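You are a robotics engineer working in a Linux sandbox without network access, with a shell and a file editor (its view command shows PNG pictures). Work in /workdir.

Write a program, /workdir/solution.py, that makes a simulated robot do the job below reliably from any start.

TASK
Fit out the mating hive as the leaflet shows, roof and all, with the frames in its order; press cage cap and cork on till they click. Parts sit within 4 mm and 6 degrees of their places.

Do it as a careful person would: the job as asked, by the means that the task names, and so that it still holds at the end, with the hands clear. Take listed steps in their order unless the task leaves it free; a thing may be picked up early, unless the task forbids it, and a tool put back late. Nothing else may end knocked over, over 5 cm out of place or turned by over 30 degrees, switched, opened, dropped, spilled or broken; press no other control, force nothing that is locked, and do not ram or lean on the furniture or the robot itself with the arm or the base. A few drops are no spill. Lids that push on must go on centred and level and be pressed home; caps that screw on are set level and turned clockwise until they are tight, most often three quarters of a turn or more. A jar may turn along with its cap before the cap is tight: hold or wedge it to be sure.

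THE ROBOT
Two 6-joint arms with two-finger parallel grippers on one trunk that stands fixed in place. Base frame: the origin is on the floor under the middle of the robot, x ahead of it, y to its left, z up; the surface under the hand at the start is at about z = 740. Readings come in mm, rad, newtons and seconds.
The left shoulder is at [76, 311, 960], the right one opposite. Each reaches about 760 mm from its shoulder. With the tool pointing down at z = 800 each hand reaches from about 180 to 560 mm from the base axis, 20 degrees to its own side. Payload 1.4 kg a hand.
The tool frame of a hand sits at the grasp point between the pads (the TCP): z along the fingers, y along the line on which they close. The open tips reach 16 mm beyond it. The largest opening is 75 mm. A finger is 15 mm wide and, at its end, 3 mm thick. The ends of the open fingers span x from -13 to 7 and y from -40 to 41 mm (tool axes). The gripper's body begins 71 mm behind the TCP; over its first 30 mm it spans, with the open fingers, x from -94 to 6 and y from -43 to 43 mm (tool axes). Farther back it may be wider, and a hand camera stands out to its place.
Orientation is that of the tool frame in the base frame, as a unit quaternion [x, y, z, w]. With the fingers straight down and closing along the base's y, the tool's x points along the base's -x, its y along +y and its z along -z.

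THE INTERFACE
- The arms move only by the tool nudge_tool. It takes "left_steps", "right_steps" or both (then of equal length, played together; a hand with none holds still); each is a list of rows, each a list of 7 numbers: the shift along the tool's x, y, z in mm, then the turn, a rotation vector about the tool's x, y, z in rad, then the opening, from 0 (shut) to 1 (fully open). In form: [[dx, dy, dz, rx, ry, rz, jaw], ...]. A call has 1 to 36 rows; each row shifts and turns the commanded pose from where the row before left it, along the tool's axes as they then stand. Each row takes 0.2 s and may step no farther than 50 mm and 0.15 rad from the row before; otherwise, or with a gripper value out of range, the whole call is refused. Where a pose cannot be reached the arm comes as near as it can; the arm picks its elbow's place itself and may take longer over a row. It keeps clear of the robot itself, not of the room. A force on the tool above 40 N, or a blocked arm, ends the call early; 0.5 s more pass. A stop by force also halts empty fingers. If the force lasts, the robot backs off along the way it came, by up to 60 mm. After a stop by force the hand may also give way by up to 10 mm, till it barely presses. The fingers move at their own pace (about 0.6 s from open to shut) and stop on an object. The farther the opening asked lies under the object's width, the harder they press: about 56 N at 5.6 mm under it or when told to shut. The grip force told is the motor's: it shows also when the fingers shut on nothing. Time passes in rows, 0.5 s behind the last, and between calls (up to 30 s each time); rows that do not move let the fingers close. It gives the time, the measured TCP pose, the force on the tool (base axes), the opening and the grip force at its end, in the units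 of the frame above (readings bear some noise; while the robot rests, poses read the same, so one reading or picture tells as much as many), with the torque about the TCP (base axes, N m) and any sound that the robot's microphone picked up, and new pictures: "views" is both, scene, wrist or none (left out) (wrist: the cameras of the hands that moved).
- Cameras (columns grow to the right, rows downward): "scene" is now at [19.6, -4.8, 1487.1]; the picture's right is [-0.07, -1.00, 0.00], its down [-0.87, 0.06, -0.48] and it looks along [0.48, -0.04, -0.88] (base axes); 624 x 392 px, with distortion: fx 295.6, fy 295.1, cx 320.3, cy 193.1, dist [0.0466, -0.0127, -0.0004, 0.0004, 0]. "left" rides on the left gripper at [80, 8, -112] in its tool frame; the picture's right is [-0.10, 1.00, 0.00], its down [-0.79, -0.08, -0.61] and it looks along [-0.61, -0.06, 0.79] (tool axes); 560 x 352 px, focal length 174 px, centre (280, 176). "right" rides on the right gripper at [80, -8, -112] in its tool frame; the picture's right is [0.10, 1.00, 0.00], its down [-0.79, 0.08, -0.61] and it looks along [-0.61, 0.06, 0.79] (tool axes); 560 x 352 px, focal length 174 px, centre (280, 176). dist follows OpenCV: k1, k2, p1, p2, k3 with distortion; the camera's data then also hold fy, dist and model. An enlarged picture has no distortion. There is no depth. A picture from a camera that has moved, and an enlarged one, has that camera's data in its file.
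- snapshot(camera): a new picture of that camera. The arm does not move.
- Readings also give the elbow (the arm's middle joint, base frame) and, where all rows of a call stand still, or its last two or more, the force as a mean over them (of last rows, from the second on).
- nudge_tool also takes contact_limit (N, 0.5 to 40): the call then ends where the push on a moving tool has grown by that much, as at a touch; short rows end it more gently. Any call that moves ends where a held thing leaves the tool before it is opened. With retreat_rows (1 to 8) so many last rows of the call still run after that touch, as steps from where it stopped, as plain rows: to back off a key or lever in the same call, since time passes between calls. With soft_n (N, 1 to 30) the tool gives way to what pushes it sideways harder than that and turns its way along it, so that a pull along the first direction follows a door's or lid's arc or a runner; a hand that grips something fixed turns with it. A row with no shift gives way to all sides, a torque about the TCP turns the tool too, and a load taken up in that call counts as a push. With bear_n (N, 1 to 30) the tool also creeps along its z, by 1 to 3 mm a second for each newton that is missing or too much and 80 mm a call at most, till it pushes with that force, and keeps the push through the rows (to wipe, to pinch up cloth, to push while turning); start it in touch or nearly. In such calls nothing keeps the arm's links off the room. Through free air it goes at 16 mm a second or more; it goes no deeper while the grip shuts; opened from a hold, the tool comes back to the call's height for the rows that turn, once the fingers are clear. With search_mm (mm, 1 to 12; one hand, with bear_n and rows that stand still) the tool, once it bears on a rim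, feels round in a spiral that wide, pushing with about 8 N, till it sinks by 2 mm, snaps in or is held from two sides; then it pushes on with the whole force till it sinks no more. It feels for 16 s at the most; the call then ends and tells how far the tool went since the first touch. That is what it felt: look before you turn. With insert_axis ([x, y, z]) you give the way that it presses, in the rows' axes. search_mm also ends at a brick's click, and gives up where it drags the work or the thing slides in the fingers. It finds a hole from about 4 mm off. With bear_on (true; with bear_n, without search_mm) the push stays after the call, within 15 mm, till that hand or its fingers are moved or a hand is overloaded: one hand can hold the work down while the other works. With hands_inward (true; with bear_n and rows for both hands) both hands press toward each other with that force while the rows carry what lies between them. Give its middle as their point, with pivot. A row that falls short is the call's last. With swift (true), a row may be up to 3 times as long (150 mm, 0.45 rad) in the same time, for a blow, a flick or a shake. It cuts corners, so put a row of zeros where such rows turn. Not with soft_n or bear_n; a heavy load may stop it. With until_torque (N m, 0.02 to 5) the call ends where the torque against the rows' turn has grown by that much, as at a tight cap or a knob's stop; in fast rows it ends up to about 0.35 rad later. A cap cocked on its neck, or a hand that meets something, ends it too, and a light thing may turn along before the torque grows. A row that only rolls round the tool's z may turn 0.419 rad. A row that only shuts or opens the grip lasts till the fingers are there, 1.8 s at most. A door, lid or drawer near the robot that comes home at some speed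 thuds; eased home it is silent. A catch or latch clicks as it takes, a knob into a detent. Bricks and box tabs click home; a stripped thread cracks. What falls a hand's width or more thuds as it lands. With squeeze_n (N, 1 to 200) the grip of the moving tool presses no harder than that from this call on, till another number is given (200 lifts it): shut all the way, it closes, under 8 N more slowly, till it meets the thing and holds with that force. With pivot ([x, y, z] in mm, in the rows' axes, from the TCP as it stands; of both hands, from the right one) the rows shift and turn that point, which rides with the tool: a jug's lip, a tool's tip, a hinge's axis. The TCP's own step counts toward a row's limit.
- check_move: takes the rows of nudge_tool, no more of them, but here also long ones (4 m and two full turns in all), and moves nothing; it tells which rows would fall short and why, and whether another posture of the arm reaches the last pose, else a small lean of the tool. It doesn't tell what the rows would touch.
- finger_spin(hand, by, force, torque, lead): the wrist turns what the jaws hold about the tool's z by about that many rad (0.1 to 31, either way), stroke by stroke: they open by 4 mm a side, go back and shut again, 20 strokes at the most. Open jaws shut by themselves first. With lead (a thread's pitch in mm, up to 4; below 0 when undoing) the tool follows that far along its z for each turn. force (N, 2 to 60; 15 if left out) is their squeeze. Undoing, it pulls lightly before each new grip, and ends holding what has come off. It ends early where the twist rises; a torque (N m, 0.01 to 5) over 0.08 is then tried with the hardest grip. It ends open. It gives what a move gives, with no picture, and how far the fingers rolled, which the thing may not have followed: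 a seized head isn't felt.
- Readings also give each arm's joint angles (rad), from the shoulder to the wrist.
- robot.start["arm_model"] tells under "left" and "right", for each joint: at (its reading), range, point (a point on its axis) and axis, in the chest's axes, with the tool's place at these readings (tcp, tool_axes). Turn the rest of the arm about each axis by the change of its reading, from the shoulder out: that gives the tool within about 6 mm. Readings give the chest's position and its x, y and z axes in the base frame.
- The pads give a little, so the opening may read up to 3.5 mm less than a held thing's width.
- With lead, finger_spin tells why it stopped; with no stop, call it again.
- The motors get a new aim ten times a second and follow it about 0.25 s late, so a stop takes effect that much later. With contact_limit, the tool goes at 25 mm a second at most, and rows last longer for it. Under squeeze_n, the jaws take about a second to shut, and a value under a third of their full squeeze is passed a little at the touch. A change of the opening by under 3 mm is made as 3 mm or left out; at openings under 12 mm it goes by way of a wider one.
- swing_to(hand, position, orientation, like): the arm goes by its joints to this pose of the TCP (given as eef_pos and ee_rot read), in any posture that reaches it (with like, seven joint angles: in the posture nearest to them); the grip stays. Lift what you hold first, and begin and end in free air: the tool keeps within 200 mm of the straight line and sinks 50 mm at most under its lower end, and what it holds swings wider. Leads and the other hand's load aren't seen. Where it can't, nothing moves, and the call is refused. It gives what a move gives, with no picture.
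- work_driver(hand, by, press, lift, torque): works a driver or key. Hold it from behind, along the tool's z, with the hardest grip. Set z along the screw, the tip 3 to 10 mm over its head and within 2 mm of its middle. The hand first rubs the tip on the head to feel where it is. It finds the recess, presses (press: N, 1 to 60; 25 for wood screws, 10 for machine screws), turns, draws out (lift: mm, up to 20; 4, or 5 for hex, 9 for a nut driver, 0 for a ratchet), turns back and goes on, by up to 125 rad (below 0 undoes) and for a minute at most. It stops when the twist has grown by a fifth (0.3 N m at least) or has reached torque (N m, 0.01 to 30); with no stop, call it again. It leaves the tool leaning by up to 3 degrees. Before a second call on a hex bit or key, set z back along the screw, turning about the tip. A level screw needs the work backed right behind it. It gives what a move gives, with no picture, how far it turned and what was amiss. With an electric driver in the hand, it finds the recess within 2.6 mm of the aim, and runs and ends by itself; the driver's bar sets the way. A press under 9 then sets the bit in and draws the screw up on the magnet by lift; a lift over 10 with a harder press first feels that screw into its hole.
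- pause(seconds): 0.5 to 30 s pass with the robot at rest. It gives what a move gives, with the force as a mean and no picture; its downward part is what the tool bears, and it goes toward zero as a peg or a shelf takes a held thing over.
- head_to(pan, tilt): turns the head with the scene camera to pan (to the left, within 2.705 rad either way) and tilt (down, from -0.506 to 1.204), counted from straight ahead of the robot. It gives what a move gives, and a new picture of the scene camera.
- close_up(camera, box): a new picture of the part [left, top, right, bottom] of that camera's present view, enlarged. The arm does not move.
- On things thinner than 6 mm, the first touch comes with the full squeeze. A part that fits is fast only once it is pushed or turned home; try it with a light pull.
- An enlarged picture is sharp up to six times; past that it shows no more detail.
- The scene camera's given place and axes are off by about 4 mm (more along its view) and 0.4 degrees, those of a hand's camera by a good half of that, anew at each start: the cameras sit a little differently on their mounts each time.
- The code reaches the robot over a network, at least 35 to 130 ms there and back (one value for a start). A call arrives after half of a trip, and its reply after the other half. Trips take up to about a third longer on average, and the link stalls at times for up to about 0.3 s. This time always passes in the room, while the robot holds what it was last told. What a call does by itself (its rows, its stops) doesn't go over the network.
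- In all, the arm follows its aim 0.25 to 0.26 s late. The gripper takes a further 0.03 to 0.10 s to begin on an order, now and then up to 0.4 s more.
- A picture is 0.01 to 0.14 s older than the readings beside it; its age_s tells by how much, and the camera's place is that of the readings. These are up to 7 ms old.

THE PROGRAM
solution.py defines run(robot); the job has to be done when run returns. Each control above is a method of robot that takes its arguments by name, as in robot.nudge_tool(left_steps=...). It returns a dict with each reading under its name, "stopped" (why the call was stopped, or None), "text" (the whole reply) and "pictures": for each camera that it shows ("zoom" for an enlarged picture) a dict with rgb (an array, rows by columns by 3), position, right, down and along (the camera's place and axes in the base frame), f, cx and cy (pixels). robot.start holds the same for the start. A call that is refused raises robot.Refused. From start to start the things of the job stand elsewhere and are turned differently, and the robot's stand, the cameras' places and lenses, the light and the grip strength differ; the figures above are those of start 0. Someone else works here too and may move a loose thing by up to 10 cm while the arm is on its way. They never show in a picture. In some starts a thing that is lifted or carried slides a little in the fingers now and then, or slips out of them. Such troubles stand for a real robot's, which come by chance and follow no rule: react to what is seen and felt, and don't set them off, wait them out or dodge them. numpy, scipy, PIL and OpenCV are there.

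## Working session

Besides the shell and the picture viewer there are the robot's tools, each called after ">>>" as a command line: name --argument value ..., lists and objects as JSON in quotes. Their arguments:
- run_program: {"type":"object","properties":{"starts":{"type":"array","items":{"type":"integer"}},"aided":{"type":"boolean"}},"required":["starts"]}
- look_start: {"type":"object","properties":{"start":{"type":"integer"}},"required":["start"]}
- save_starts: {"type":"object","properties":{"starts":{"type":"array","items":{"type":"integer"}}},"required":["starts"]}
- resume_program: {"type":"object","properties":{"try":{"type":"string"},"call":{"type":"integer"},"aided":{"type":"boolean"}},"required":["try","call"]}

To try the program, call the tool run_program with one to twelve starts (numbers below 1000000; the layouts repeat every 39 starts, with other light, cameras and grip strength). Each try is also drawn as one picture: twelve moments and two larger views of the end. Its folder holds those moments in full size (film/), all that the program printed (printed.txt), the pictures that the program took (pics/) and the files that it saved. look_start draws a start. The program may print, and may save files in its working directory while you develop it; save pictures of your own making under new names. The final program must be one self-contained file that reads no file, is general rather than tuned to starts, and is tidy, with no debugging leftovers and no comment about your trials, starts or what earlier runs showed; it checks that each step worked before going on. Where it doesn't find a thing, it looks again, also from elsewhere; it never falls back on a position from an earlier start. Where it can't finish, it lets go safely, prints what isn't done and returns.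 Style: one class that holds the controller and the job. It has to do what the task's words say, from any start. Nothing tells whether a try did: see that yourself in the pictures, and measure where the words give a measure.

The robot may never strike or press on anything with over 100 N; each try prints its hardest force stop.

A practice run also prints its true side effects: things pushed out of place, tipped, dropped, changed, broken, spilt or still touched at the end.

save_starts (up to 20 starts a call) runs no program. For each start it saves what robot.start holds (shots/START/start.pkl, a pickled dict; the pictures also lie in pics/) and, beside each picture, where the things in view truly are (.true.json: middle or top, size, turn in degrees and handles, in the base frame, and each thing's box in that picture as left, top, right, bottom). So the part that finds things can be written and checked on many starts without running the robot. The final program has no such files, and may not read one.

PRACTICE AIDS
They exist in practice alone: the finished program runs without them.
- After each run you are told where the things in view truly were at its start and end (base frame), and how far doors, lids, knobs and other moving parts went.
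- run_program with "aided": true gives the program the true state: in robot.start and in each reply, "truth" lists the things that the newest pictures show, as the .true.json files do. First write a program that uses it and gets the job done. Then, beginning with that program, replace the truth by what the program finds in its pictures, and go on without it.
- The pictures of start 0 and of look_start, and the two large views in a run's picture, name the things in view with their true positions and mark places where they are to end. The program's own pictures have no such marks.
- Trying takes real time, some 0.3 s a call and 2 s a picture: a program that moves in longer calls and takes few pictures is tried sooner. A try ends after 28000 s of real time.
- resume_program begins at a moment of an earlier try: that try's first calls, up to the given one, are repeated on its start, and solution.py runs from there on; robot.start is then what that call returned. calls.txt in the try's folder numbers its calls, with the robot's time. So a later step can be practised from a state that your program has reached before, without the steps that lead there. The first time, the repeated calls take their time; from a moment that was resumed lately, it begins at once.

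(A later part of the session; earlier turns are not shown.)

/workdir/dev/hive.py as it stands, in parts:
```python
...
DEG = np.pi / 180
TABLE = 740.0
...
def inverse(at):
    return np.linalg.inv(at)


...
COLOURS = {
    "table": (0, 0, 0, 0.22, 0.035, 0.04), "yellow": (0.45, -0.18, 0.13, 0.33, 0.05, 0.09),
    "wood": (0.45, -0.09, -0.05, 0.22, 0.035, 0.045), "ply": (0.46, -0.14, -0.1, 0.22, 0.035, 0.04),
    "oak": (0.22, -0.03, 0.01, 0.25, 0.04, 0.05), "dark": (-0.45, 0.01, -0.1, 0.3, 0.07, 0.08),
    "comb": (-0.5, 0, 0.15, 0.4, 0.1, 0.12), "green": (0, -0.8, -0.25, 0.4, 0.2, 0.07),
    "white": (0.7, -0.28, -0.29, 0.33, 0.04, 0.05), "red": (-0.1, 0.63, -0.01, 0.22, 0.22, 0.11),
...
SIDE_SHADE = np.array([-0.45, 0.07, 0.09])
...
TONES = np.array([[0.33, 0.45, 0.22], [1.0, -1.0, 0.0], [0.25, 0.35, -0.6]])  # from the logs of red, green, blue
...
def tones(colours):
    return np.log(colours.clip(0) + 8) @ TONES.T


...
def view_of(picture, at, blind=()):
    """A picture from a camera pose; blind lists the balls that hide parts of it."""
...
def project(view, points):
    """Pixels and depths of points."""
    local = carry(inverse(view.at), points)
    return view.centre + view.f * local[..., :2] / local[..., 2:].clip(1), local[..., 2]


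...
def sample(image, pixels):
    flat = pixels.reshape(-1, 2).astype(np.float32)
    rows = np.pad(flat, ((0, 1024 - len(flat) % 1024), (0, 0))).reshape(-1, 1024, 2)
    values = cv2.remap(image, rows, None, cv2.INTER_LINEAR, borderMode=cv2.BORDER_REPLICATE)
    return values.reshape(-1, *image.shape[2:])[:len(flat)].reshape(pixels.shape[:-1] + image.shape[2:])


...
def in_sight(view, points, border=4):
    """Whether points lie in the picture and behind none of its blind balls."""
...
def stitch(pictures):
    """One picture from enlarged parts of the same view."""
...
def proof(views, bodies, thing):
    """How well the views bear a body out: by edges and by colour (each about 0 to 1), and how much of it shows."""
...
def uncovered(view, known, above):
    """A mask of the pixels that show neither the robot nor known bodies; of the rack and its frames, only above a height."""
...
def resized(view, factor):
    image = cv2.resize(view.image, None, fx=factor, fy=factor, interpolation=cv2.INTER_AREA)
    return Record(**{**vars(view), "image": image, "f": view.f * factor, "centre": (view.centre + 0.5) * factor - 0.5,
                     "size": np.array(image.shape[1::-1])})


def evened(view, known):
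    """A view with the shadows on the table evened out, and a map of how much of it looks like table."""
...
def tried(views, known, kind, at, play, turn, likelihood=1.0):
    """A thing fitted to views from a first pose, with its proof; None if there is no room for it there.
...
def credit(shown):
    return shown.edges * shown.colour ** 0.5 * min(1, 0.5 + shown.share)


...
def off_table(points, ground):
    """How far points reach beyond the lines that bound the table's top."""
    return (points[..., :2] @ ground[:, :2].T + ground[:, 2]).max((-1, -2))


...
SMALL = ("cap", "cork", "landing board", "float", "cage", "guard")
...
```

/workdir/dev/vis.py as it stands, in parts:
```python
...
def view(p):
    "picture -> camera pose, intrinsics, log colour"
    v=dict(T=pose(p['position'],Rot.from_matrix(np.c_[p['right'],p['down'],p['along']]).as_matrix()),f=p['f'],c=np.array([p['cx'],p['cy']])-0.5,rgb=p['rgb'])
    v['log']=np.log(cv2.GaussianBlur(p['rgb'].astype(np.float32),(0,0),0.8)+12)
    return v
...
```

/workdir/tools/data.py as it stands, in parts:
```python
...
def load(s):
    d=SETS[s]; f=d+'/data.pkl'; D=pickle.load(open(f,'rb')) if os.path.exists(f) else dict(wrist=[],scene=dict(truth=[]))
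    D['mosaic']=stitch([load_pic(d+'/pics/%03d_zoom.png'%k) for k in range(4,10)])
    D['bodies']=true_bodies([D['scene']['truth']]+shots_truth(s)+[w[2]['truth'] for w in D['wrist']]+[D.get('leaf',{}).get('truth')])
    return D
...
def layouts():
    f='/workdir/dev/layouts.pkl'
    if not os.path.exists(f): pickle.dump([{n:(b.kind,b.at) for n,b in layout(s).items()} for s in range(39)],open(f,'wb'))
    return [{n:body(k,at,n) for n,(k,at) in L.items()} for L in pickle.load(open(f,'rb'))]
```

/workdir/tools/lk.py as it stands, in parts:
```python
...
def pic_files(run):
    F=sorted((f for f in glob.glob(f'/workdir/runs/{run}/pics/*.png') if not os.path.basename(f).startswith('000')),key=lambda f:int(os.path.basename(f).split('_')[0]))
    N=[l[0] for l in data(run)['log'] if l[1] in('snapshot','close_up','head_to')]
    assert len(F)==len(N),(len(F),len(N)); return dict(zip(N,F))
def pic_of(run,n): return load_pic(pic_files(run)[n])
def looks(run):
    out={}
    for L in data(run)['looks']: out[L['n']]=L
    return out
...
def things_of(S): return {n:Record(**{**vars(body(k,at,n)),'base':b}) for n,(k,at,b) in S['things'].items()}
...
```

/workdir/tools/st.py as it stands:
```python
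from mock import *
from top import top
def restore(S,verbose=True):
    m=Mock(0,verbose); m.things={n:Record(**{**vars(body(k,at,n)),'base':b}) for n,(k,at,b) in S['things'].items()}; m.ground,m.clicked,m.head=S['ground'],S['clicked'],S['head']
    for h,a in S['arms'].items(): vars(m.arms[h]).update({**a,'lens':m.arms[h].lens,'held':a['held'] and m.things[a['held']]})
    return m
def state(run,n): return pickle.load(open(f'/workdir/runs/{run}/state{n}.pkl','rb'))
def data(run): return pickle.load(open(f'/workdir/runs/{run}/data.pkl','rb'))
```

View /tmp/m.png

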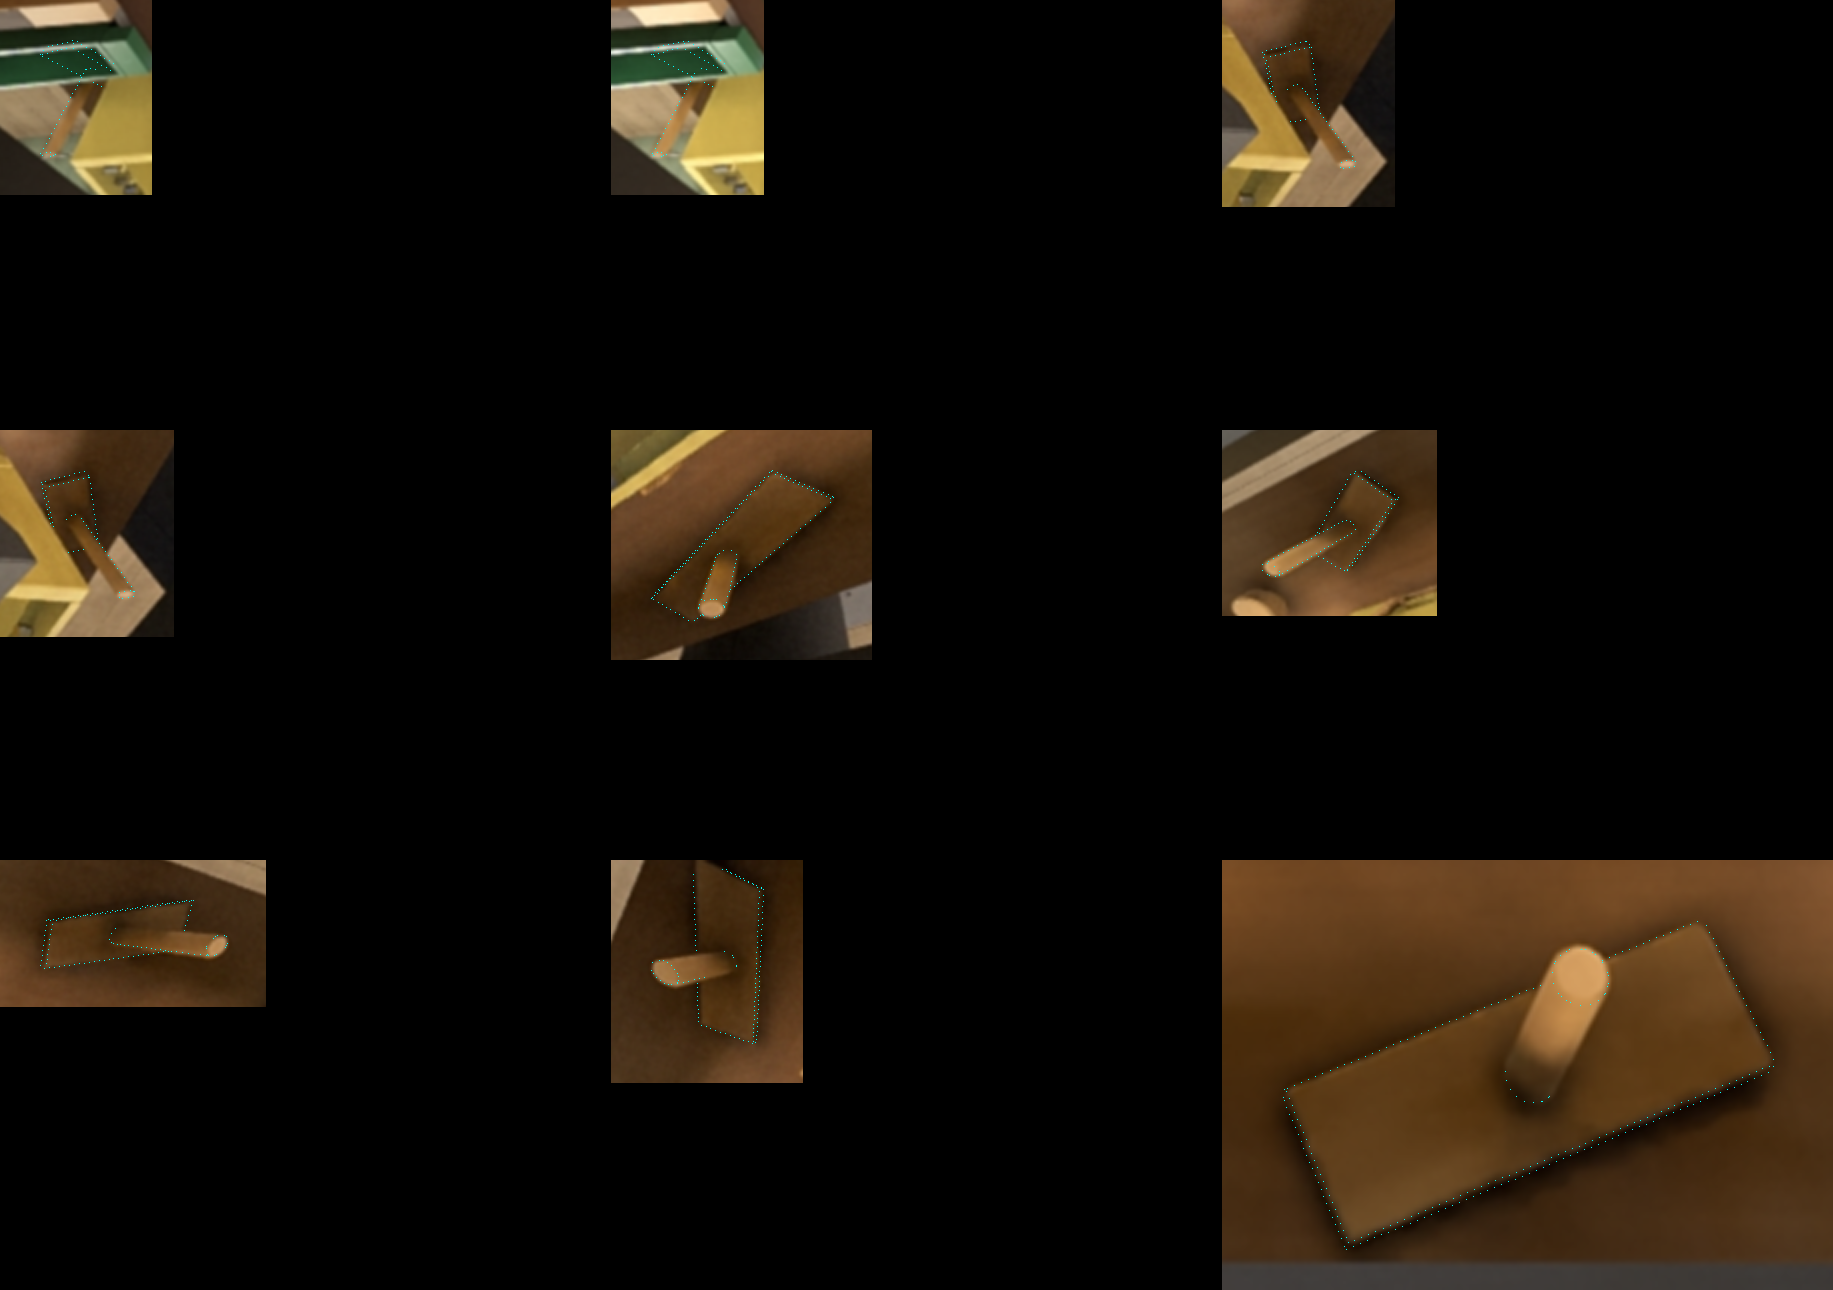

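```bash
cd /workdir/tools; export OMP_NUM_THREADS=1; python3 - <<'E'
from lk import *
for run in sorted(glob.glob('../runs/035*')+glob.glob('../runs/034*')):
    run=os.path.basename(run); LL=looks(run); L=LL[sorted(LL)[3]]; H=L['post']['head']; P=sorted(pic_files(run))
    sharp=view_of(stitch([pic_of(run,n) for n in P[1:7]]),H.at,H.blind); k=int(run.split('start')[1])%39
    B=list(layouts()[k].values()); G=pickle.load(open('/workdir/dev/grounds.pkl','rb'))[k]
    sp=np.array(list(product(np.arange(150,860,4),np.arange(-560,560,4),[TABLE]))); sp=sp[off_table(sp[:,None],G)<-15]
    px=project(sharp,sp)[0]; ok=(sample(np.float32(cv2.erode(uncovered(sharp,B,0),np.ones((15,15),np.uint8))),px)>.99)&in_sight(sharp,sp)
    t=tones(sample(sharp.image,px[ok]))-H.table
    print(run,H.table.round(2),' '.join('%s%s'%(np.median(t[s],axis=0).round(2),s.sum()) for lo in (-1.4,-1,-.7,-.4,.1) for s in [(t[:,0]>lo)&(t[:,0]<lo+.3)] if s.sum()>15))
print(COLOURS['oak'],COLOURS['wood'],COLOURS['table'],SIDE_SHADE)
E
```

```text
034_start118 [4.68 0.34 0.37] [-0.81  0.    0.04]22 [-0.45 -0.03 -0.03]450 [-0.24  0.   -0.01]3428 [ 0.16 -0.01 -0.  ]2696
034_start121 [4.86 0.32 0.36] [-0.5   0.   -0.03]111 [-0.16  0.02  0.01]2625 [ 0.17 -0.01 -0.  ]3549
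034_start122 [4.6  0.31 0.36] [-0.78  0.04 -0.06]25 [-0.52  0.01 -0.02]736 [-0.17 -0.01 -0.02]5143 [ 0.15 -0.01 -0.  ]3559
034_start123 [4.65 0.34 0.37] [-0.46 -0.02 -0.03]301 [-0.17  0.   -0.01]4069 [ 0.15 -0.01 -0.  ]3110
034_start124 [4.65 0.34 0.32] [-0.48  0.06  0.11]339 [-0.16  0.01  0.01]4208 [ 0.14 -0.01 -0.01]2913
034_start126 [4.41 0.33 0.33] [-1.26  0.08  0.08]100 [-0.81  0.01  0.04]226 [-0.48  0.    0.03]1440 [-0.22  0.03  0.05]7120 [ 0.18 -0.01 -0.03]4150
034_start132 [4.85 0.32 0.34] [-1.14  0.12  0.34]43 [-0.86  0.06  0.15]111 [-0.51  0.01  0.  ]494 [-0.17  0.01 -0.  ]4180 [ 0.18 -0.02 -0.01]4054
034_start133 [4.84 0.33 0.32] [-0.75 -0.09 -0.06]20 [-0.46  0.02 -0.  ]178 [-0.17 -0.02 -0.02]2279 [ 0.14 -0.01  0.  ]1839
035_start164 [4.61 0.34 0.37] [-0.76 -0.12 -0.11]184 [-0.55 -0.12 -0.12]738 [-0.16 -0.01 -0.02]3992 [ 0.17 -0.01 -0.  ]3609
035_start166 [4.68 0.36 0.38] [-0.8   0.06  0.2 ]190 [-0.49 -0.01  0.04]439 [-0.19  0.01  0.01]4928 [ 0.18 -0.01 -0.  ]4171
035_start167 [4.73 0.38 0.38] [-0.77  0.01  0.03]244 [-0.55  0.01  0.02]730 [-0.2   0.02  0.02]5456 [ 0.18 -0.01 -0.01]4217
035_start168 [4.73 0.35 0.33] [-0.77 -0.02 -0.01]29 [-0.48  0.06  0.1 ]377 [-0.16  0.01  0.  ]4594 [ 0.15 -0.01 -0.  ]3276
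035_start173 [4.58 0.33 0.36] [-0.76  0.02  0.01]54 [-0.5   0.02  0.04]736 [-0.19 -0.   -0.01]4249 [ 0.15 -0.01 -0.01]3719
035_start174 [4.67 0.36 0.37] [-0.74  0.02 -0.01]16 [-0.48  0.06  0.07]552 [-0.18  0.02  0.01]4485 [ 0.16 -0.02 -0.  ]3881
035_start175 [4.61 0.35 0.37] [-0.76 -0.02 -0.02]53 [-0.48 -0.02 -0.03]564 [-0.18 -0.02 -0.02]4303 [ 0.15 -0.   -0.01]4121
035_start178 [4.63 0.34 0.39] [-0.74  0.02  0.03]37 [-0.48  0.04  0.07]502 [-0.17  0.    0.  ]4394 [ 0.15 -0.01 -0.01]3681
(0.22, -0.03, 0.01, 0.25, 0.04, 0.05) (0.45, -0.09, -0.05, 0.22, 0.035, 0.045) (0, 0, 0, 0.22, 0.035, 0.04) [-0.45  0.07  0.09]
```

```bash
cd /workdir/tools; export OMP_NUM_THREADS=1; cat > evt.py <<'E'
from lk import *
def evened2(view, known, g=1.5):
    small = resized(view, min(1, (view.at[2, 3] - TABLE) / view.f / 3))
    tone, free = tones(small.image) - view.table, uncovered(small, known, TABLE)
    spreads = [0.05, 0.08] * (1 - g * tone[..., :1].clip(-1.2, 0))
    weight = np.exp(-0.5 * ((tone[..., 1:] / spreads) ** 2).sum(-1)) * free * (np.abs(tone[..., 0] + 0.6) < 1)
    light, weight, free = (cv2.resize(cv2.GaussianBlur(np.float32(plane), (0, 0), 12), tuple(view.size))
                           for plane in (weight[..., None] * tone, weight, free))
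    shade = light / (weight[..., None] + 0.02)
    shade *= (-shade[..., :1] * [1e3, 2.5, 2.5]).clip(0, 1)
    return Record(**{**vars(view), "image": np.float32((view.image + 8) * np.exp(-shade @ inverse(TONES).T) - 8),
                     "table_share": (weight + 0.02) / (free + 0.02)})
R=[]
for run in sorted(glob.glob('../runs/03[2345]*')):
    run=os.path.basename(run); LL=looks(run); P=sorted(pic_files(run))
    fs=sorted(glob.glob('/workdir/runs/%s/state*.pkl'%run),key=lambda f:int(f.split('state')[-1][:-4]))
    S=[s for s in (pickle.load(open(f,'rb')) for f in fs[:8]) if s['ground'] is not None]
    if not S: continue
    S=S[0]; H=S['head']; B=list(things_of(S).values())
    sharp=view_of(stitch([pic_of(run,n) for n in P[1:7]]),H.at,H.blind); sharp.table=H.table
    big=[t for t in B if t.kind not in SMALL]; E=[evened(sharp,big),evened2(sharp,big),evened2(sharp,big,.8)]
    for t in B:
        if t.kind in SMALL:
            c=[tried([v],[o for o in B if o is not t],t.kind,t.at,on_table,DEG) for v in E]
            if all(c) and c[0].proof.share>.7: R.append((run,t.kind,*[round(credit(x.proof),2) for x in c]))
A=np.array([r[2:] for r in R]); print(len(A),A.mean(0),np.percentile(A,10,axis=0))
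print([r for r in R if min(r[2:])<.45 or np.ptp(r[2:])>.05])
E
python3 evt.py 2>&1 | sed 's/np.float64//g' | cut -c1-2500
```

```text
123 [0.59 0.59 0.59] [0.49 0.51 0.5 ]
[('032_start81', 'float', (0.45), (0.53), (0.52)), ('032_start82', 'float', (0.33), (0.35), (0.35)), ('034_start118', 'cage', (0.39), (0.39), (0.39)), ('034_start121', 'float', (0.42), (0.43), (0.43)), ('034_start126', 'float', (0.49), (0.56), (0.55)), ('034_start132', 'landing board', (0.54), (0.6), (0.59)), ('035_start166', 'float', (0.34), (0.49), (0.47)), ('035_start167', 'float', (0.43), (0.49), (0.49))]
```

```bash
cd /workdir; ls; wc -l src/*.py; ls runs | tail -5; cat tools/evt.py
```

```text
build.py
dev
pics
runs
shots
solution.py
src
start0
tools
view
    97 src/10_geometry.py
    91 src/20_arm.py
   194 src/30_shapes.py
    66 src/35_steps.py
   261 src/40_fit.py
   324 src/50_find.py
   341 src/60_plan.py
   350 src/62_slide.py
   149 src/68_control.py
   191 src/70_robot.py
   170 src/72_look.py
   122 src/73_survey.py
   181 src/75_handle.py
    64 src/77_slide.py
   313 src/78_job.py
    72 src/79_run.py
  2986 total
035_start168
035_start173
035_start174
035_start175
035_start178
from lk import *
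def evened2(view, known, g=1.5):
    small = resized(view, min(1, (view.at[2, 3] - TABLE) / view.f / 3))
    tone, free = tones(small.image) - view.table, uncovered(small, known, TABLE)
    spreads = [0.05, 0.08] * (1 - g * tone[..., :1].clip(-1.2, 0))
    weight = np.exp(-0.5 * ((tone[..., 1:] / spreads) ** 2).sum(-1)) * free * (np.abs(tone[..., 0] + 0.6) < 1)
    light, weight, free = (cv2.resize(cv2.GaussianBlur(np.float32(plane), (0, 0), 12), tuple(view.size))
                           for plane in (weight[..., None] * tone, weight, free))
    shade = light / (weight[..., None] + 0.02)
    shade *= (-shade[..., :1] * [1e3, 2.5, 2.5]).clip(0, 1)
    return Record(**{**vars(view), "image": np.float32((view.image + 8) * np.exp(-shade @ inverse(TONES).T) - 8),
                     "table_share": (weight + 0.02) / (free + 0.02)})
R=[]
for run in sorted(glob.glob('../runs/03[2345]*')):
    run=os.path.basename(run); LL=looks(run); P=sorted(pic_files(run))
    fs=sorted(glob.glob('/workdir/runs/%s/state*.pkl'%run),key=lambda f:int(f.split('state')[-1][:-4]))
    S=[s for s in (pickle.load(open(f,'rb')) for f in fs[:8]) if s['ground'] is not None]
    if not S: continue
    S=S[0]; H=S['head']; B=list(things_of(S).values())
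    sharp=view_of(stitch([pic_of(run,n) for n in P[1:7]]),H.at,H.blind); sharp.table=H.table
    big=[t for t in B if t.kind not in SMALL]; E=[evened(sharp,big),evened2(sharp,big),evened2(sharp,big,.8)]
    for t in B:
        if t.kind in SMALL:
            c=[tried([v],[o for o in B if o is not t],t.kind,t.at,on_table,DEG) for v in E]
            if all(c) and c[0].proof.share>.7: R.append((run,t.kind,*[round(credit(x.proof),2) for x in c]))
A=np.array([r[2:] for r in R]); print(len(A),A.mean(0),np.percentile(A,10,axis=0))
print([r for r in R if min(r[2:])<.45 or np.ptp(r[2:])>.05])
```

```bash
cd /workdir; cat src/50_find.py src/73_survey.py
```

```text
# ---------------------------------------------------------------- finding things in pictures

TABLE_AREA, FAR_SIDE = ((520, 0), (350, 620)), ((900, 0), (220, 400))  # the middle and half the size of where things lie
TABLE_HALF = np.array([363, 658, 0])
HANGING = TABLE + 10  # the foot of what hangs in the rack
FAIR, SURE = 0.3, 0.52  # credits of a find


def colour_odds(tone, paint, side):
    """Log odds that a tone is that of a paint on a level or an upright face, and not background."""
    def density(middle, spread):
        return np.exp(-0.5 * (((tone - middle) / spread) ** 2).sum(-1)) / np.prod(spread, axis=-1)

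    background = 0.7 * density(PAINT_TONES[0], PAINT_SPREADS[0]) + 40
    own = density(PAINT_TONES[paint] + np.multiply.outer(side, SIDE_SHADE), PAINT_SPREADS[paint])
    return np.log(own / background + 0.15).clip(max=2)


def faces(view, bodies, thing, count):
    """Points spread over what shows of a body's faces: where, their paint, and whether they are upright."""
    corners = project(view, carry(thing.at, thing.shape.hull))[0].clip(-2000, 3000)
    steps = np.arange(8 * count)[:, None] * [0.7549, 0.5698] % 1
    rays = rays_of(view, corners.min(0) + steps * np.ptp(corners, axis=0))
    far, who, _, _ = cast(view.at[:3, 3], rays, [thing])
    rays = rays[(who == 0) & ~in_the_dark(view.at[:3, 3] + far[:, None] * rays, bodies)][:count]
    far, who, paint, normal = cast(view.at[:3, 3], rays, [thing] + [other for other in bodies if other is not thing])
    points = view.at[:3, 3] + far[:, None] * rays
    seen = (who == 0) & in_sight(view, points)
    return Record(points=points[seen], paint=paint[seen], side=normal[seen, 2] < 0.5, share=seen.sum() / max(len(rays), 1))


def balanced(values, groups):
    """A mean that falls steeply where any one group's values are low."""
    counts = np.bincount(np.array(groups, int))
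    means = (np.bincount(np.array(groups, int), values) + 0.1) / (counts + 1)
    return np.prod(means ** (counts / max(len(groups), 1))) * len(groups) / (len(groups) + 3)


def proof(views, bodies, thing):
    """How well the views bear a body out: by edges and by colour (each about 0 to 1), and how much of it shows."""
    edges, runs, colours, paints, share = [], [], [], [], 0
    others = [other for other in bodies if other is not thing]
    for number, view in enumerate(views):
        marks, face = outline(view, bodies, [thing], 120), faces(view, bodies, thing, 150)
        if len(marks.points) and len(face.points):
            beside = [cast(view.at[:3, 3], rays_of(view, marks.pixels + side * marks.across), others)[1] for side in (-3, 3)]
            own = beside[0] == beside[1]
            places, weights = crossings(view, marks, 4)
            edges += list((weights * np.exp(-0.5 * places ** 2 / (1 + (0.6 * marks.scale[:, None]) ** 2))).max(1)[own])
            runs += list(4 * number + np.round(np.arctan2(*marks.across[own].T) * 4 / np.pi) % 4)
            seen = tones(sample(view.image, project(view, face.points)[0])) - view.table
            off = (seen - PAINT_TONES[face.paint] - np.outer(face.side, SIDE_SHADE)) / PAINT_SPREADS[face.paint]
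            colours += list(1 / (1 + ((off ** 2).mean(1) / 3) ** 2))
            paints += list(face.paint)
            share = max(share, face.share)
    return Record(edges=balanced(edges, runs), colour=balanced(colours, paints), share=share)


def uncovered(view, known, above):
    """A mask of the pixels that show neither the robot nor known bodies; of the rack and its frames, only above a height."""
    covered = np.ones(view.size[::-1], np.uint8)
    covered[1:-1, 1:-1] = 0
    for thing in known:
        lowest = above if thing.kind in ("rack", *FRAMES) else 0
        for corners in (carry(thing.at, part.corners) for part in thing.shape.pieces):
            pixels, depth = project(view, corners.clip([-np.inf, -np.inf, lowest]))
            if depth.min() > 5 and corners[:, 2].max() > lowest:
                cv2.fillConvexPoly(covered, cv2.convexHull(pixels.round().astype(np.int32)), 1)
    for pixel, depth, radius in zip(*project(view, view.blind[:, :3]), view.blind[:, 3]):
        if depth > radius:
            cv2.circle(covered, tuple(int(v) for v in pixel), int(radius * view.f / depth), 1, -1)
    return 1 - cv2.dilate(covered, np.ones((5, 5), np.uint8))


def resized(view, factor):
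    image = cv2.resize(view.image, None, fx=factor, fy=factor, interpolation=cv2.INTER_AREA)
    return Record(**{**vars(view), "image": image, "f": view.f * factor, "centre": (view.centre + 0.5) * factor - 0.5,
                     "size": np.array(image.shape[1::-1])})


def evened(view, known):
    """A view with the shadows on the table evened out, and a map of how much of it looks like table."""
    small = resized(view, min(1, (view.at[2, 3] - TABLE) / view.f / 3))
    tone, free = tones(small.image) - view.table, uncovered(small, known, TABLE)
    weight = np.exp(-0.5 * ((tone[..., 1:] / [0.05, 0.08]) ** 2).sum(-1)) * free * (np.abs(tone[..., 0] + 0.6) < 1)
    light, weight, free = (cv2.resize(cv2.GaussianBlur(np.float32(plane), (0, 0), 12), tuple(view.size))
                           for plane in (weight * tone[..., 0], weight, free))
    shade = (light / (weight + 0.02)).clip(max=0)[..., None]
    return Record(**{**vars(view), "image": np.float32((view.image + 8) * np.exp(-shade) - 8),
                     "table_share": (weight + 0.02) / (free + 0.02)})


def unexpected(view, known):
    """A mask of the pixels that don't look like the known body that should show there."""
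    pixels = np.indices(view.size[::-1]).reshape(2, -1)[::-1].T
    _, who, paint, normal = cast(view.at[:3, 3], rays_of(view, pixels), known)
    off = (tones(view.image).reshape(-1, 3) - view.table - tone_of(paint, normal)) / PAINT_SPREADS[paint]
    odd = np.uint8((who >= 0) & ((off ** 2).mean(1) > 2.5)).reshape(view.size[::-1])
    return cv2.dilate(cv2.erode(odd, np.ones((3, 3), np.uint8)), np.ones((11, 11), np.uint8)) * uncovered(view, [], 0)


def heights_at(places, known):
    """The level of the table, or of the known body on it, at some places."""
    eye = np.r_[places.mean(0), 2e4]
    return (eye[2] - cast(eye, unit(np.c_[places, np.full(len(places), TABLE + 50)] - eye), known)[0]).clip(TABLE)


def heap_of(thing, known):
    """The room that a lost thing may take up, lying on the table or on known bodies."""
    ground = heights_at(middle_of(thing)[:2] + list(product(range(-60, 61, 20), repeat=2)), known).max()
    return body("heap", pose((*middle_of(thing)[:2], ground + min(2 * np.linalg.norm(thing.shape.half), 90))))


def landing_heights(kind, known, near, reach):
    """A function that tells how far above the table a thing would come to lie, in an attitude and at some spots."""
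    ends, size = SHAPES[kind].edges[:, :2], int(max(reach) + np.linalg.norm(SHAPES[kind].half)) // 3 + 4
    cells = np.indices((2 * size, 2 * size)).reshape(2, -1).T
    relief = cv2.erode(np.float32(heights_at(near + 3 * (cells - size), known)).reshape(2 * size, -1), np.ones((3, 3), np.uint8))
    dice = np.random.default_rng(0)
    ends, shares = ends[dice.integers(len(ends), size=50)], dice.uniform(size=(50, 1))
    own = np.r_[dice.permutation(SHAPES[kind].hull)[:16], shares * ends[:, 0] + (1 - shares) * ends[:, 1]]

    def landing(turned, spots):
        points = carry(turned, own)
        row, column = (np.int32((points[:, k, None] + spots[:, k] - near[k]) / 3 + size + 0.5) for k in (0, 1))
        return (relief[row, column] - points[:, 2:]).max(0).clip(0)
    return landing


def clues(view, known, top, spots, fallen):
    """A coarse copy of a view, with its tones and its edges by direction; blank where a thing can't show."""
    small = resized(view, min(1, 0.7 * np.median(np.linalg.norm(spots - view.at[:3, 3], axis=1)) / view.f))
    small.free = uncovered(small, known, top) | (unexpected(small, known) if fallen else 0)
    small.tone = np.float32(tones(small.image) - view.table)
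    gx, gy = (cv2.Sobel(small.tone * np.float32([1, 2, 2]), -1, *order) / 4 for order in ((1, 0), (0, 1)))
    xx, yy, xy = (gx * gx).sum(-1), (gy * gy).sum(-1), (gx * gy).sum(-1)
    strength, angle = np.sqrt(xx + yy), np.arctan2(2 * xy, xx - yy)
    strength = strength ** 2 / (strength ** 2 + 0.015) * small.free
    small.edges = [strength * np.exp(3 * np.cos(angle - k * np.float32(np.pi / 4)) - 3) for k in range(8)]
    return small


def candidates(view, known, kind, rests, near, reach, fallen):
    """The poses, resting in one of the given ways within reach of a place, in the order in which they suit a view.

    A fallen thing may lie on known bodies.
    """
    form = SHAPES[kind]
    radius, middle = np.linalg.norm(form.half), carry(rests[0], form.middle)
    step = np.clip(radius / 11, 3, 9)
    spots = np.array(list(product(*[np.arange(c - r, c + r + 1, step) for c, r in zip(near, reach)], [0])))
    pixels, depth = project(view, spots + middle)
    border = radius * view.f / depth.clip(40)[:, None] / 2
    open_table = (sample(view.table_share, pixels) > 0.15) & (gaps(np.c_[spots + middle, 0 * depth], known, 1.0) > 0)
    spots = spots[(depth > 40) & ((pixels > -border) & (pixels < view.size + border)).all(1) & (open_table | fallen | (radius > 70))]
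    if not len(spots):
        return
    small = clues(view, known, carry(rests[0], form.hull)[:, 2].max() - 8, spots + middle, fallen)
    landing = fallen and landing_heights(kind, known, near, reach)
    disc = cv2.getStructuringElement(cv2.MORPH_ELLIPSE, (int(0.6 * step) * 2 + 1,) * 2)
    maps = [cv2.blur(cv2.dilate(edge, disc), (3, 3)) for edge in small.edges]
    clutter = 0.12 + 0.8 * np.mean(maps, axis=0)
    maps = [2 * (edge - clutter) * small.free for edge in maps]
    paints = sorted({part.paint for part in form.pieces})
    maps += [0.5 * colour_odds(small.tone, paint, side) * small.free for paint in paints for side in (0, 1)]
    maps, (height, width) = np.array(maps, np.float32).ravel(), small.free.shape
    lens = np.array([[small.f, 0, small.centre[0] + 0.5], [0, small.f, small.centre[1] + 0.5], [0, 0, 1]])
    lens, eye, found = lens @ view.at[:3, :3].T, view.at[:3, 3], []
    sight = eye - spots - middle
    cells = np.round(unit(sight)[:, :2] / 0.35) @ [1, 100]
    for rest in rests:
        sweep = full_turn(kind, rest)
        yaws = np.linspace(0, sweep, int(np.ceil(sweep * radius / step / 1.5)), endpoint=False)
        patterns = {}
        for cell in np.unique(cells):
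            here = spots[cells == cell]
            toward = unit(sight[cells == cell].mean(0))
            for yaw in yaws:
                key = round(wrap(np.arctan2(toward[1], toward[0]) - yaw) / 0.4), round(np.arcsin(toward[2]) / 0.25)
                if key not in patterns:
                    patterns[key] = pattern(kind, rest, key[0] * 0.4, key[1] * 0.25)
                marks, face = patterns[key]
                turned = spin(Z, yaw)
                if fallen:
                    here[:, 2] = landing(turned @ rest, here)
                base = np.float32((here - eye) @ lens.T)
                ends = project(small, carry(turned, np.array([marks[0], marks[0] + marks[1]])) + here.mean(0))[0]
                layer = np.r_[np.round(np.arctan2(*(ends[1] - ends[0]).T[::-1]) * 8 / np.pi + 4) % 8,
                              8 + 2 * np.searchsorted(paints, face.paint) + face.side].astype(np.int32)
                own = np.float32(carry(turned, np.r_[marks[0], face.points]) @ lens.T)
                nearness = 1 / np.maximum(own[:, 2:] + base[:, 2], 1)
                column, row = (((own[:, k, None] + base[:, k]) * nearness).clip(0, size - 1).astype(np.int32)
                               for k, size in enumerate((width, height)))
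                score = maps.take(row * width + column + (layer * height * width)[:, None]).mean(0)
                for _ in range(3):
                    peak = here[score.argmax()].copy()
                    found.append((score.max(), peak, turned @ rest))
                    score[np.abs(here[:, 0] - peak[0]) + np.abs(here[:, 1] - peak[1]) < 4 * step] = 0
    best = []
    for score, spot, turned in sorted(found, key=lambda entry: -entry[0])[:300]:
        at = pose(spot) @ turned
        if score > 0.02 and all(mismatch(kind, at, other) > 2.5 * step for other in best) and fits_in(kind, at, known, 2 * step):
            best.append(at)
            yield at


def fits_in(kind, at, known, overlap):
    """Whether a thing in a pose reaches no farther than so much into the known things."""
    form = SHAPES[kind]
    core = (form.middles + (form.halves - overlap).clip(0) * np.array(list(product((-1, 0, 1), repeat=3)))[:, None]).reshape(-1, 3)
    return (gaps(np.c_[carry(at, core), np.zeros(len(core))], known, 1.0) < -overlap / 3).mean() < 0.08


def pattern(kind, rest, azimuth, elevation):
    """Some edge points (with their directions) and face points of a resting thing, as seen from a direction."""
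    thing = body(kind, rest)
    toward = np.array([np.cos(azimuth) * np.cos(elevation), np.sin(azimuth) * np.cos(elevation), np.sin(elevation)])
    view = Record(at=frame_of(carry(rest, thing.shape.middle) + 700 * toward, np.cross(toward, [0.01, 0, 1]), -toward),
                  f=1400, centre=np.full(2, 1000.0), size=np.full(2, 2000), blind=np.zeros((0, 4)))
    marks = outline(view, [thing], [thing], 60)
    some = np.linspace(0, len(marks.points) - 1, 40).astype(int)
    return (marks.points[some], marks.tangents[some]), faces(view, [thing], thing, 24)


def mismatch(kind, first, second):
    """How far the corners of a thing lie apart in two poses, allowing for its symmetry."""
    hull = SHAPES[kind].hull
    return np.linalg.norm(carry(first @ likenesses(kind), hull) - carry(second, hull), axis=-1).max(-1).min()


def on_table(thing, shift, turn):
    """The play of a thing that may slide and turn on its support."""
    return [thing], freedoms(pose(carry(thing.at, thing.shape.middle)), [shift, shift, 0, 0, 0, turn])


def in_the_air(thing, shift, turn):
    """The play of a thing that may also be tilted or raised."""
    return [thing], freedoms(pose(middle_of(thing)), [shift] * 3 + [turn] * 3)


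def tried(views, known, kind, at, play, turn, likelihood=1.0):
    """A thing fitted to views from a first pose, with its proof; None if there is no room for it there.

    The first view tells where it is, for the others may be off by a little.
    """
    thing, views = body(kind, at), [Record(**vars(view)) for view in views]
    leeway = [([view], freedoms(view.at, [4, 4, 3, 0, 0, 0])) for view in views[1:]]
    fit(views, known + [thing], [thing], [play(thing, 4, turn), *leeway], stages=(0, 1))
    thing.proof = proof(views, known + [thing], thing)
    thing.proof.edges *= likelihood
    return thing if fits_in(kind, thing.at, known, 6) and corners_of(thing)[:, 2].min() > TABLE - 4 else None


def search(views, known, kind, rests, near, reach, fallen=False):
    """The best supported pose of a thing near a place, with its proof; None if nothing there resembles it."""
    views, found = [evened(view, known) for view in views], []
    for view in views:
        for rank, at in zip(range(16), candidates(view, known, kind, rests, near, reach, fallen)):
            if rank > 4 and any(found) and credit(best_of(found).proof) > SURE:
                break
            found.append(tried(views, known, kind, at, on_table, 5 / np.linalg.norm(SHAPES[kind].half)))
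            found.append(fallen and tried(views, known, kind, at, in_the_air, 10 * DEG, 0.85))
    return best_of(found)


def best_of(finds):
    return max(filter(None, finds), key=lambda thing: credit(thing.proof), default=None)


def credit(shown):
    return shown.edges * shown.colour ** 0.5 * min(1, 0.5 + shown.share)


def find(views, known, kind):
    """Looks all over the table for a thing as it usually stands; frames and feeder may hang in the rack."""
    frames = [thing.at[:2, 3] for thing in known if thing.kind in FRAMES and not thing.base]
    row = (np.mean(frames, axis=0), (125, 125)) if frames else TABLE_AREA
    if kind in FRAMES:
        top = search(views, known, kind + " top", [pose(HANGING * Z)], *row)
        return top and Record(**vars(body(kind, top.at)), proof=top.proof)
    for rack in (thing for thing in known if thing.kind == "rack" and kind == "feeder"):
        found = search(views, known, kind, [pose(HANGING * Z)], rack.at[:2, 3], (130, 130))
        if found and credit(found.proof) > FAIR and (np.abs(carry(inverse(rack.at), found.at[:3, 3])[:2]) < [115, 25]).all():
            return found
    return search(views, known, kind, rests_of(kind)[:1], *{"rack": row, "leaflet": FAR_SIDE}.get(kind, TABLE_AREA))


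def find_table(view):
    """The lines (outward normal and offset) that bound the table's top, whose outline parts the colours best."""
    sides = np.array([X, Y, -X, -Y])
    outward = np.repeat(sides, 30, axis=0)
    rim = (outward + np.cross(Z, outward) * np.tile(np.linspace(-0.95, 0.95, 30), 4)[:, None]) * TABLE_HALF
    places = np.array(list(product(range(450, 820, 6), range(-240, 241, 6), [TABLE], np.arange(-4, 5, 2) * DEG)))
    tops = pose(places[:, :3], np.outer(places[:, 3], Z))
    inner, outer = (tones(sample(view.image, project(view, carry(tops, rim + off * outward))[0])) for off in (-8, 8))
    top = tops[np.linalg.norm((inner - outer) * [1, 3, 3], axis=-1).clip(max=0.5).mean(1).argmax()]
    normals = sides @ top[:3, :3].T
    return np.c_[normals[:, :2], -normals @ top[:3, 3] - np.abs(sides) @ TABLE_HALF]


def visible(view, bodies, points):
    offsets = points - view.at[:3, 3]
    return in_sight(view, points) & (cast(view.at[:3, 3], unit(offsets), bodies)[0] > np.linalg.norm(offsets, axis=1) - 1)


def sharpness(view, bodies, points):
    """How well (0 to 1) a view would show small things at some points."""
    return visible(view, bodies, points) * (1.3 * view.f / np.linalg.norm(points - view.at[:3, 3], axis=1)).clip(max=1)


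def choose_viewpoint(arm, points, needs, obstacles, heaps, dice):
    """The tool pose from which a hand's camera shows the neediest points best, and its merit."""
    tips = dice.uniform((220, -600, 850), (660, 600, 1040), (4000, 3))
    azimuths = np.arctan2(*(tips - shoulder(arm.hand)).T[1::-1])
    tools = (pose(tips) @ spin(Z, azimuths) @ spin(Y, np.pi - dice.uniform(-0.3, 0.8, len(tips)))
             @ spin(Z, dice.uniform(-1.6, 1.6, len(tips))))
    tools = tools[solve(arm.hand, tools)[1] > 0.25][:600]
    hands = carry_balls(tools, hand_balls(arm.hand, arm.opening))
    balls = np.concatenate([hands, arm_balls(arm.hand, solve(arm.hand, tools)[0])[:, 3:]], 1)
    clear = np.flatnonzero((gaps(balls, obstacles, 50.0).min(1) > 45) & (gaps(balls, heaps).min(1) > 10) & (off_robot(balls) > 25))
    views = [Record(**{**vars(arm.lens), "at": tools[k] @ arm.mount, "blind": hands[k, :2 * len(FINGER)]}) for k in clear]
    likely = np.argsort([-needs @ sharpness(view, [], points) for view in views])[:60]
    merit, best = max((needs @ sharpness(views[k], obstacles, points), k) for k in likely)
    return Record(arm=arm, tool=tools[clear[best]], merit=merit)


    # ------------------------------------------------------------ surveying

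    def overview(self):
        """Views of the whole table from the head: a sharp one, stitched from enlarged parts, and a wide one."""
        for arm in self.arms.values():
            self.park(arm)
        if self.head:
            picture = self.order("snapshot", camera="scene")["pictures"]["scene"]
        else:
            picture = self.order("head_to", pan=0, tilt=0.95)["pictures"]["scene"]
        wide = view_of(picture, self.head.at if self.head else camera_pose(picture), self.blind_balls())
        pixels = project(wide, OVERVIEW)[0].clip(0, wide.size)
        tile = np.ceil((np.ptp(pixels, axis=0) / [24, 10]).max()) * np.array([8, 5])
        first = (pixels.min(0) + pixels.max(0) - tile * [3, 2]).clip(0, 2 * (wide.size - tile * [3, 2])) // 2
        tiles = [self.order("close_up", camera="scene", box=np.r_[corner, corner + tile].astype(int).tolist())["pictures"]["zoom"]
                 for corner in first + tile * list(product(range(3), range(2)))]
        sharp = view_of(stitch(tiles), wide.at, wide.blind)
        sharp.table = wide.table = balance(sharp, TABLE_TONE)
        self.head = wide
        return sharp, wide

    def align(self, view):
        """Fits the head's pose and the things to each other; their sizes tell how the head stands to the table."""
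        wanted = [thing for thing in self.things.values() if thing.kind != "leaflet" and not thing.base]
        play = [(self.riders(thing), on_table(thing, 15, 3 * DEG)[1]) for thing in wanted]
        play.append(([view], freedoms(view.at, [3, 3, 5, 0.4 * DEG, 0.4 * DEG, 0.4 * DEG])))
        fit([view], list(self.things.values()), wanted, play, (2, 2, 2))
        self.head.at = view.at

    def seek(self, names, views, least, attitudes=rests_of):
        """Searches views for missing things and keeps those that earn some credit, best first; gives the doubtful finds.

        A lost thing may lie in any of its attitudes near where it was last; it needs more credit if no hand sees it.
        """
        finds = {name: find(views, self.obstacles(), KINDS[name]) for name in names if name not in self.things}
        for part in (part for part in STEPS if part.name in finds.keys() & self.lost.keys() and part.base in self.things):
            for at in self.things[part.base].at @ part.haunts:
                near = np.linalg.norm((at - self.lost[part.name].at)[:2, 3]) < 80
                seated = near and tried(views, self.obstacles(), part.kind, at, on_table, 2 * DEG, 1.4)
                finds[part.name] = best_of([finds[part.name], seated])
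        for name in finds.keys() & self.lost.keys():
            if not finds[name] or credit(finds[name].proof) < SURE:
                finds[name] = best_of([finds[name], search(views, self.obstacles(), KINDS[name], attitudes(KINDS[name]),
                                                           self.lost[name].at[:2, 3], (170, 170), fallen=True)])
        doubtful = []
        for name, thing in sorted(((n, t) for n, t in finds.items() if t), key=lambda entry: -credit(entry[1].proof)):
            unconfirmed = name in self.lost and proof(views[1:], [*self.obstacles(), thing], thing).share < 0.4
            if credit(thing.proof) > least + 0.12 * unconfirmed and fits_in(thing.kind, thing.at, self.obstacles(), 6):
                thing.name, self.things[name] = name, thing
                self.lost.pop(name, None)
            else:
                thing.name = name
                doubtful.append(thing)
        return doubtful

    def peek(self, points, needs, arms):
        """Looks from the best of some hands at the neediest points; gives a wide view and an enlarged one."""
        arm = self.face(points, needs, arms)
        if not arm.calibrated:
            self.look(arm)
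        wide = self.look(arm).views[0]
        gains = needs * sharpness(wide, self.obstacles(), points)
        centre = points[np.argmax((np.linalg.norm(points[:, None] - points, axis=2) < 100) @ gains)]
        return [wide, self.hand_view(arm, around(pose(centre), 110))]

    def recheck(self, view):
        """Follows the loose things that have slid, and forgets those that should show but don't."""
        for thing in self.obstacles():
            if thing.base or thing.kind == "leaflet" or proof([view], self.obstacles(), thing).share < 0.5:
                continue
            before = thing.at
            result = fit([view], self.obstacles(), [thing], [(self.riders(thing), on_table(thing, 4, 2 * DEG)[1])])
            if support(result, thing) < 0.3:
                self.shift(thing, before)
            if thing.kind in ("box", *CLEARING) and credit(proof([view], self.obstacles(), thing)) < FAIR:
                if self.refind(thing, [view], 125) < 0.15 and thing.kind != "box":
                    self.forget(thing)

    def worth_a_look(self, spots, hidden, unseen, doubtful):
        """Points that the next look should show, and how much each is needed.

        hidden and unseen tell how little the head and the hands have so far seen of some spots.
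        """
        def near(thing, reach):
            return np.exp(-((spots - middle_of(thing))[:, :2] ** 2).sum(1) / reach ** 2)

        needs = hidden * ((spots[:, 2] < TABLE + 15) * (0.1 if self.lost else 1.0) + sum(3 * near(heap, 120) for heap in self.lost.values()))
        needs += sum(100 * max(credit(thing.proof) - 0.15, 0) * near(thing, 20) for thing in doubtful)
        marks = np.concatenate([thing.at[:3, 3] + 1.02 * (corners_of(thing)[:8] - thing.at[:3, 3]) for thing in self.obstacles()])
        uncalibrated = not all(arm.calibrated for arm in self.arms.values())
        return np.r_[spots, marks], np.r_[needs * unseen, np.full(len(marks), 0.3 * uncalibrated)]

    def survey(self):
        """Looks over the table, from the head and then from the hands, till every part is found."""
        sharp, wide = self.overview()
        self.recheck(sharp)
        views, unseen, first = [sharp], np.ones(len(TABLE_SPOTS)), self.ground is None
        for turn in range(9):
            doubtful = self.seek(list(self.lost), views, SURE - 0.022 * turn, leanings if turn in (2, 3, 4, 6) else rests_of)
            for name in LARGE:
                if name not in self.lost and (name != "feeder" or "rack" in self.things) and (first or name in PARTS):
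                    doubtful += self.seek([name], views + [wide] * (name == "leaflet"), FAIR - 0.02 * turn)
            if first and not turn:
                self.align(sharp)
            doubtful += self.seek([name for name in SMALL if name not in self.lost], views, SURE - 0.022 * turn)
            missing = [name for name in (KINDS if first and turn < 4 else PARTS) if name not in self.things]
            uncalibrated = [arm for arm in self.arms.values() if not arm.calibrated]
            if not missing and not uncalibrated:
                self.ground = find_table(wide) if first else self.ground
                return True
            for thing in doubtful if turn > 1 else ():
                if thing.name in SMALL and thing.name not in self.lost and credit(thing.proof) > FAIR:
                    self.lost[thing.name] = heap_of(thing, self.obstacles())
            if first and turn == 2 and "guard" in missing and "parts block" in self.things:
                self.lost["guard"] = heap_of(self.things["parts block"], self.obstacles())
            spots = np.c_[TABLE_SPOTS, heights_at(TABLE_SPOTS, self.obstacles()) + 10]
            hidden = 1 - 0.9 * sharpness(sharp, self.obstacles(), spots)
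            views[1:] = self.peek(*self.worth_a_look(spots, hidden, unseen, doubtful), uncalibrated or self.arms.values())
            unseen *= 1 - 0.9 * sharpness(views[-1], self.obstacles(), spots)
        raise RuntimeError("nothing is seen of the " + ", ".join(missing))
```

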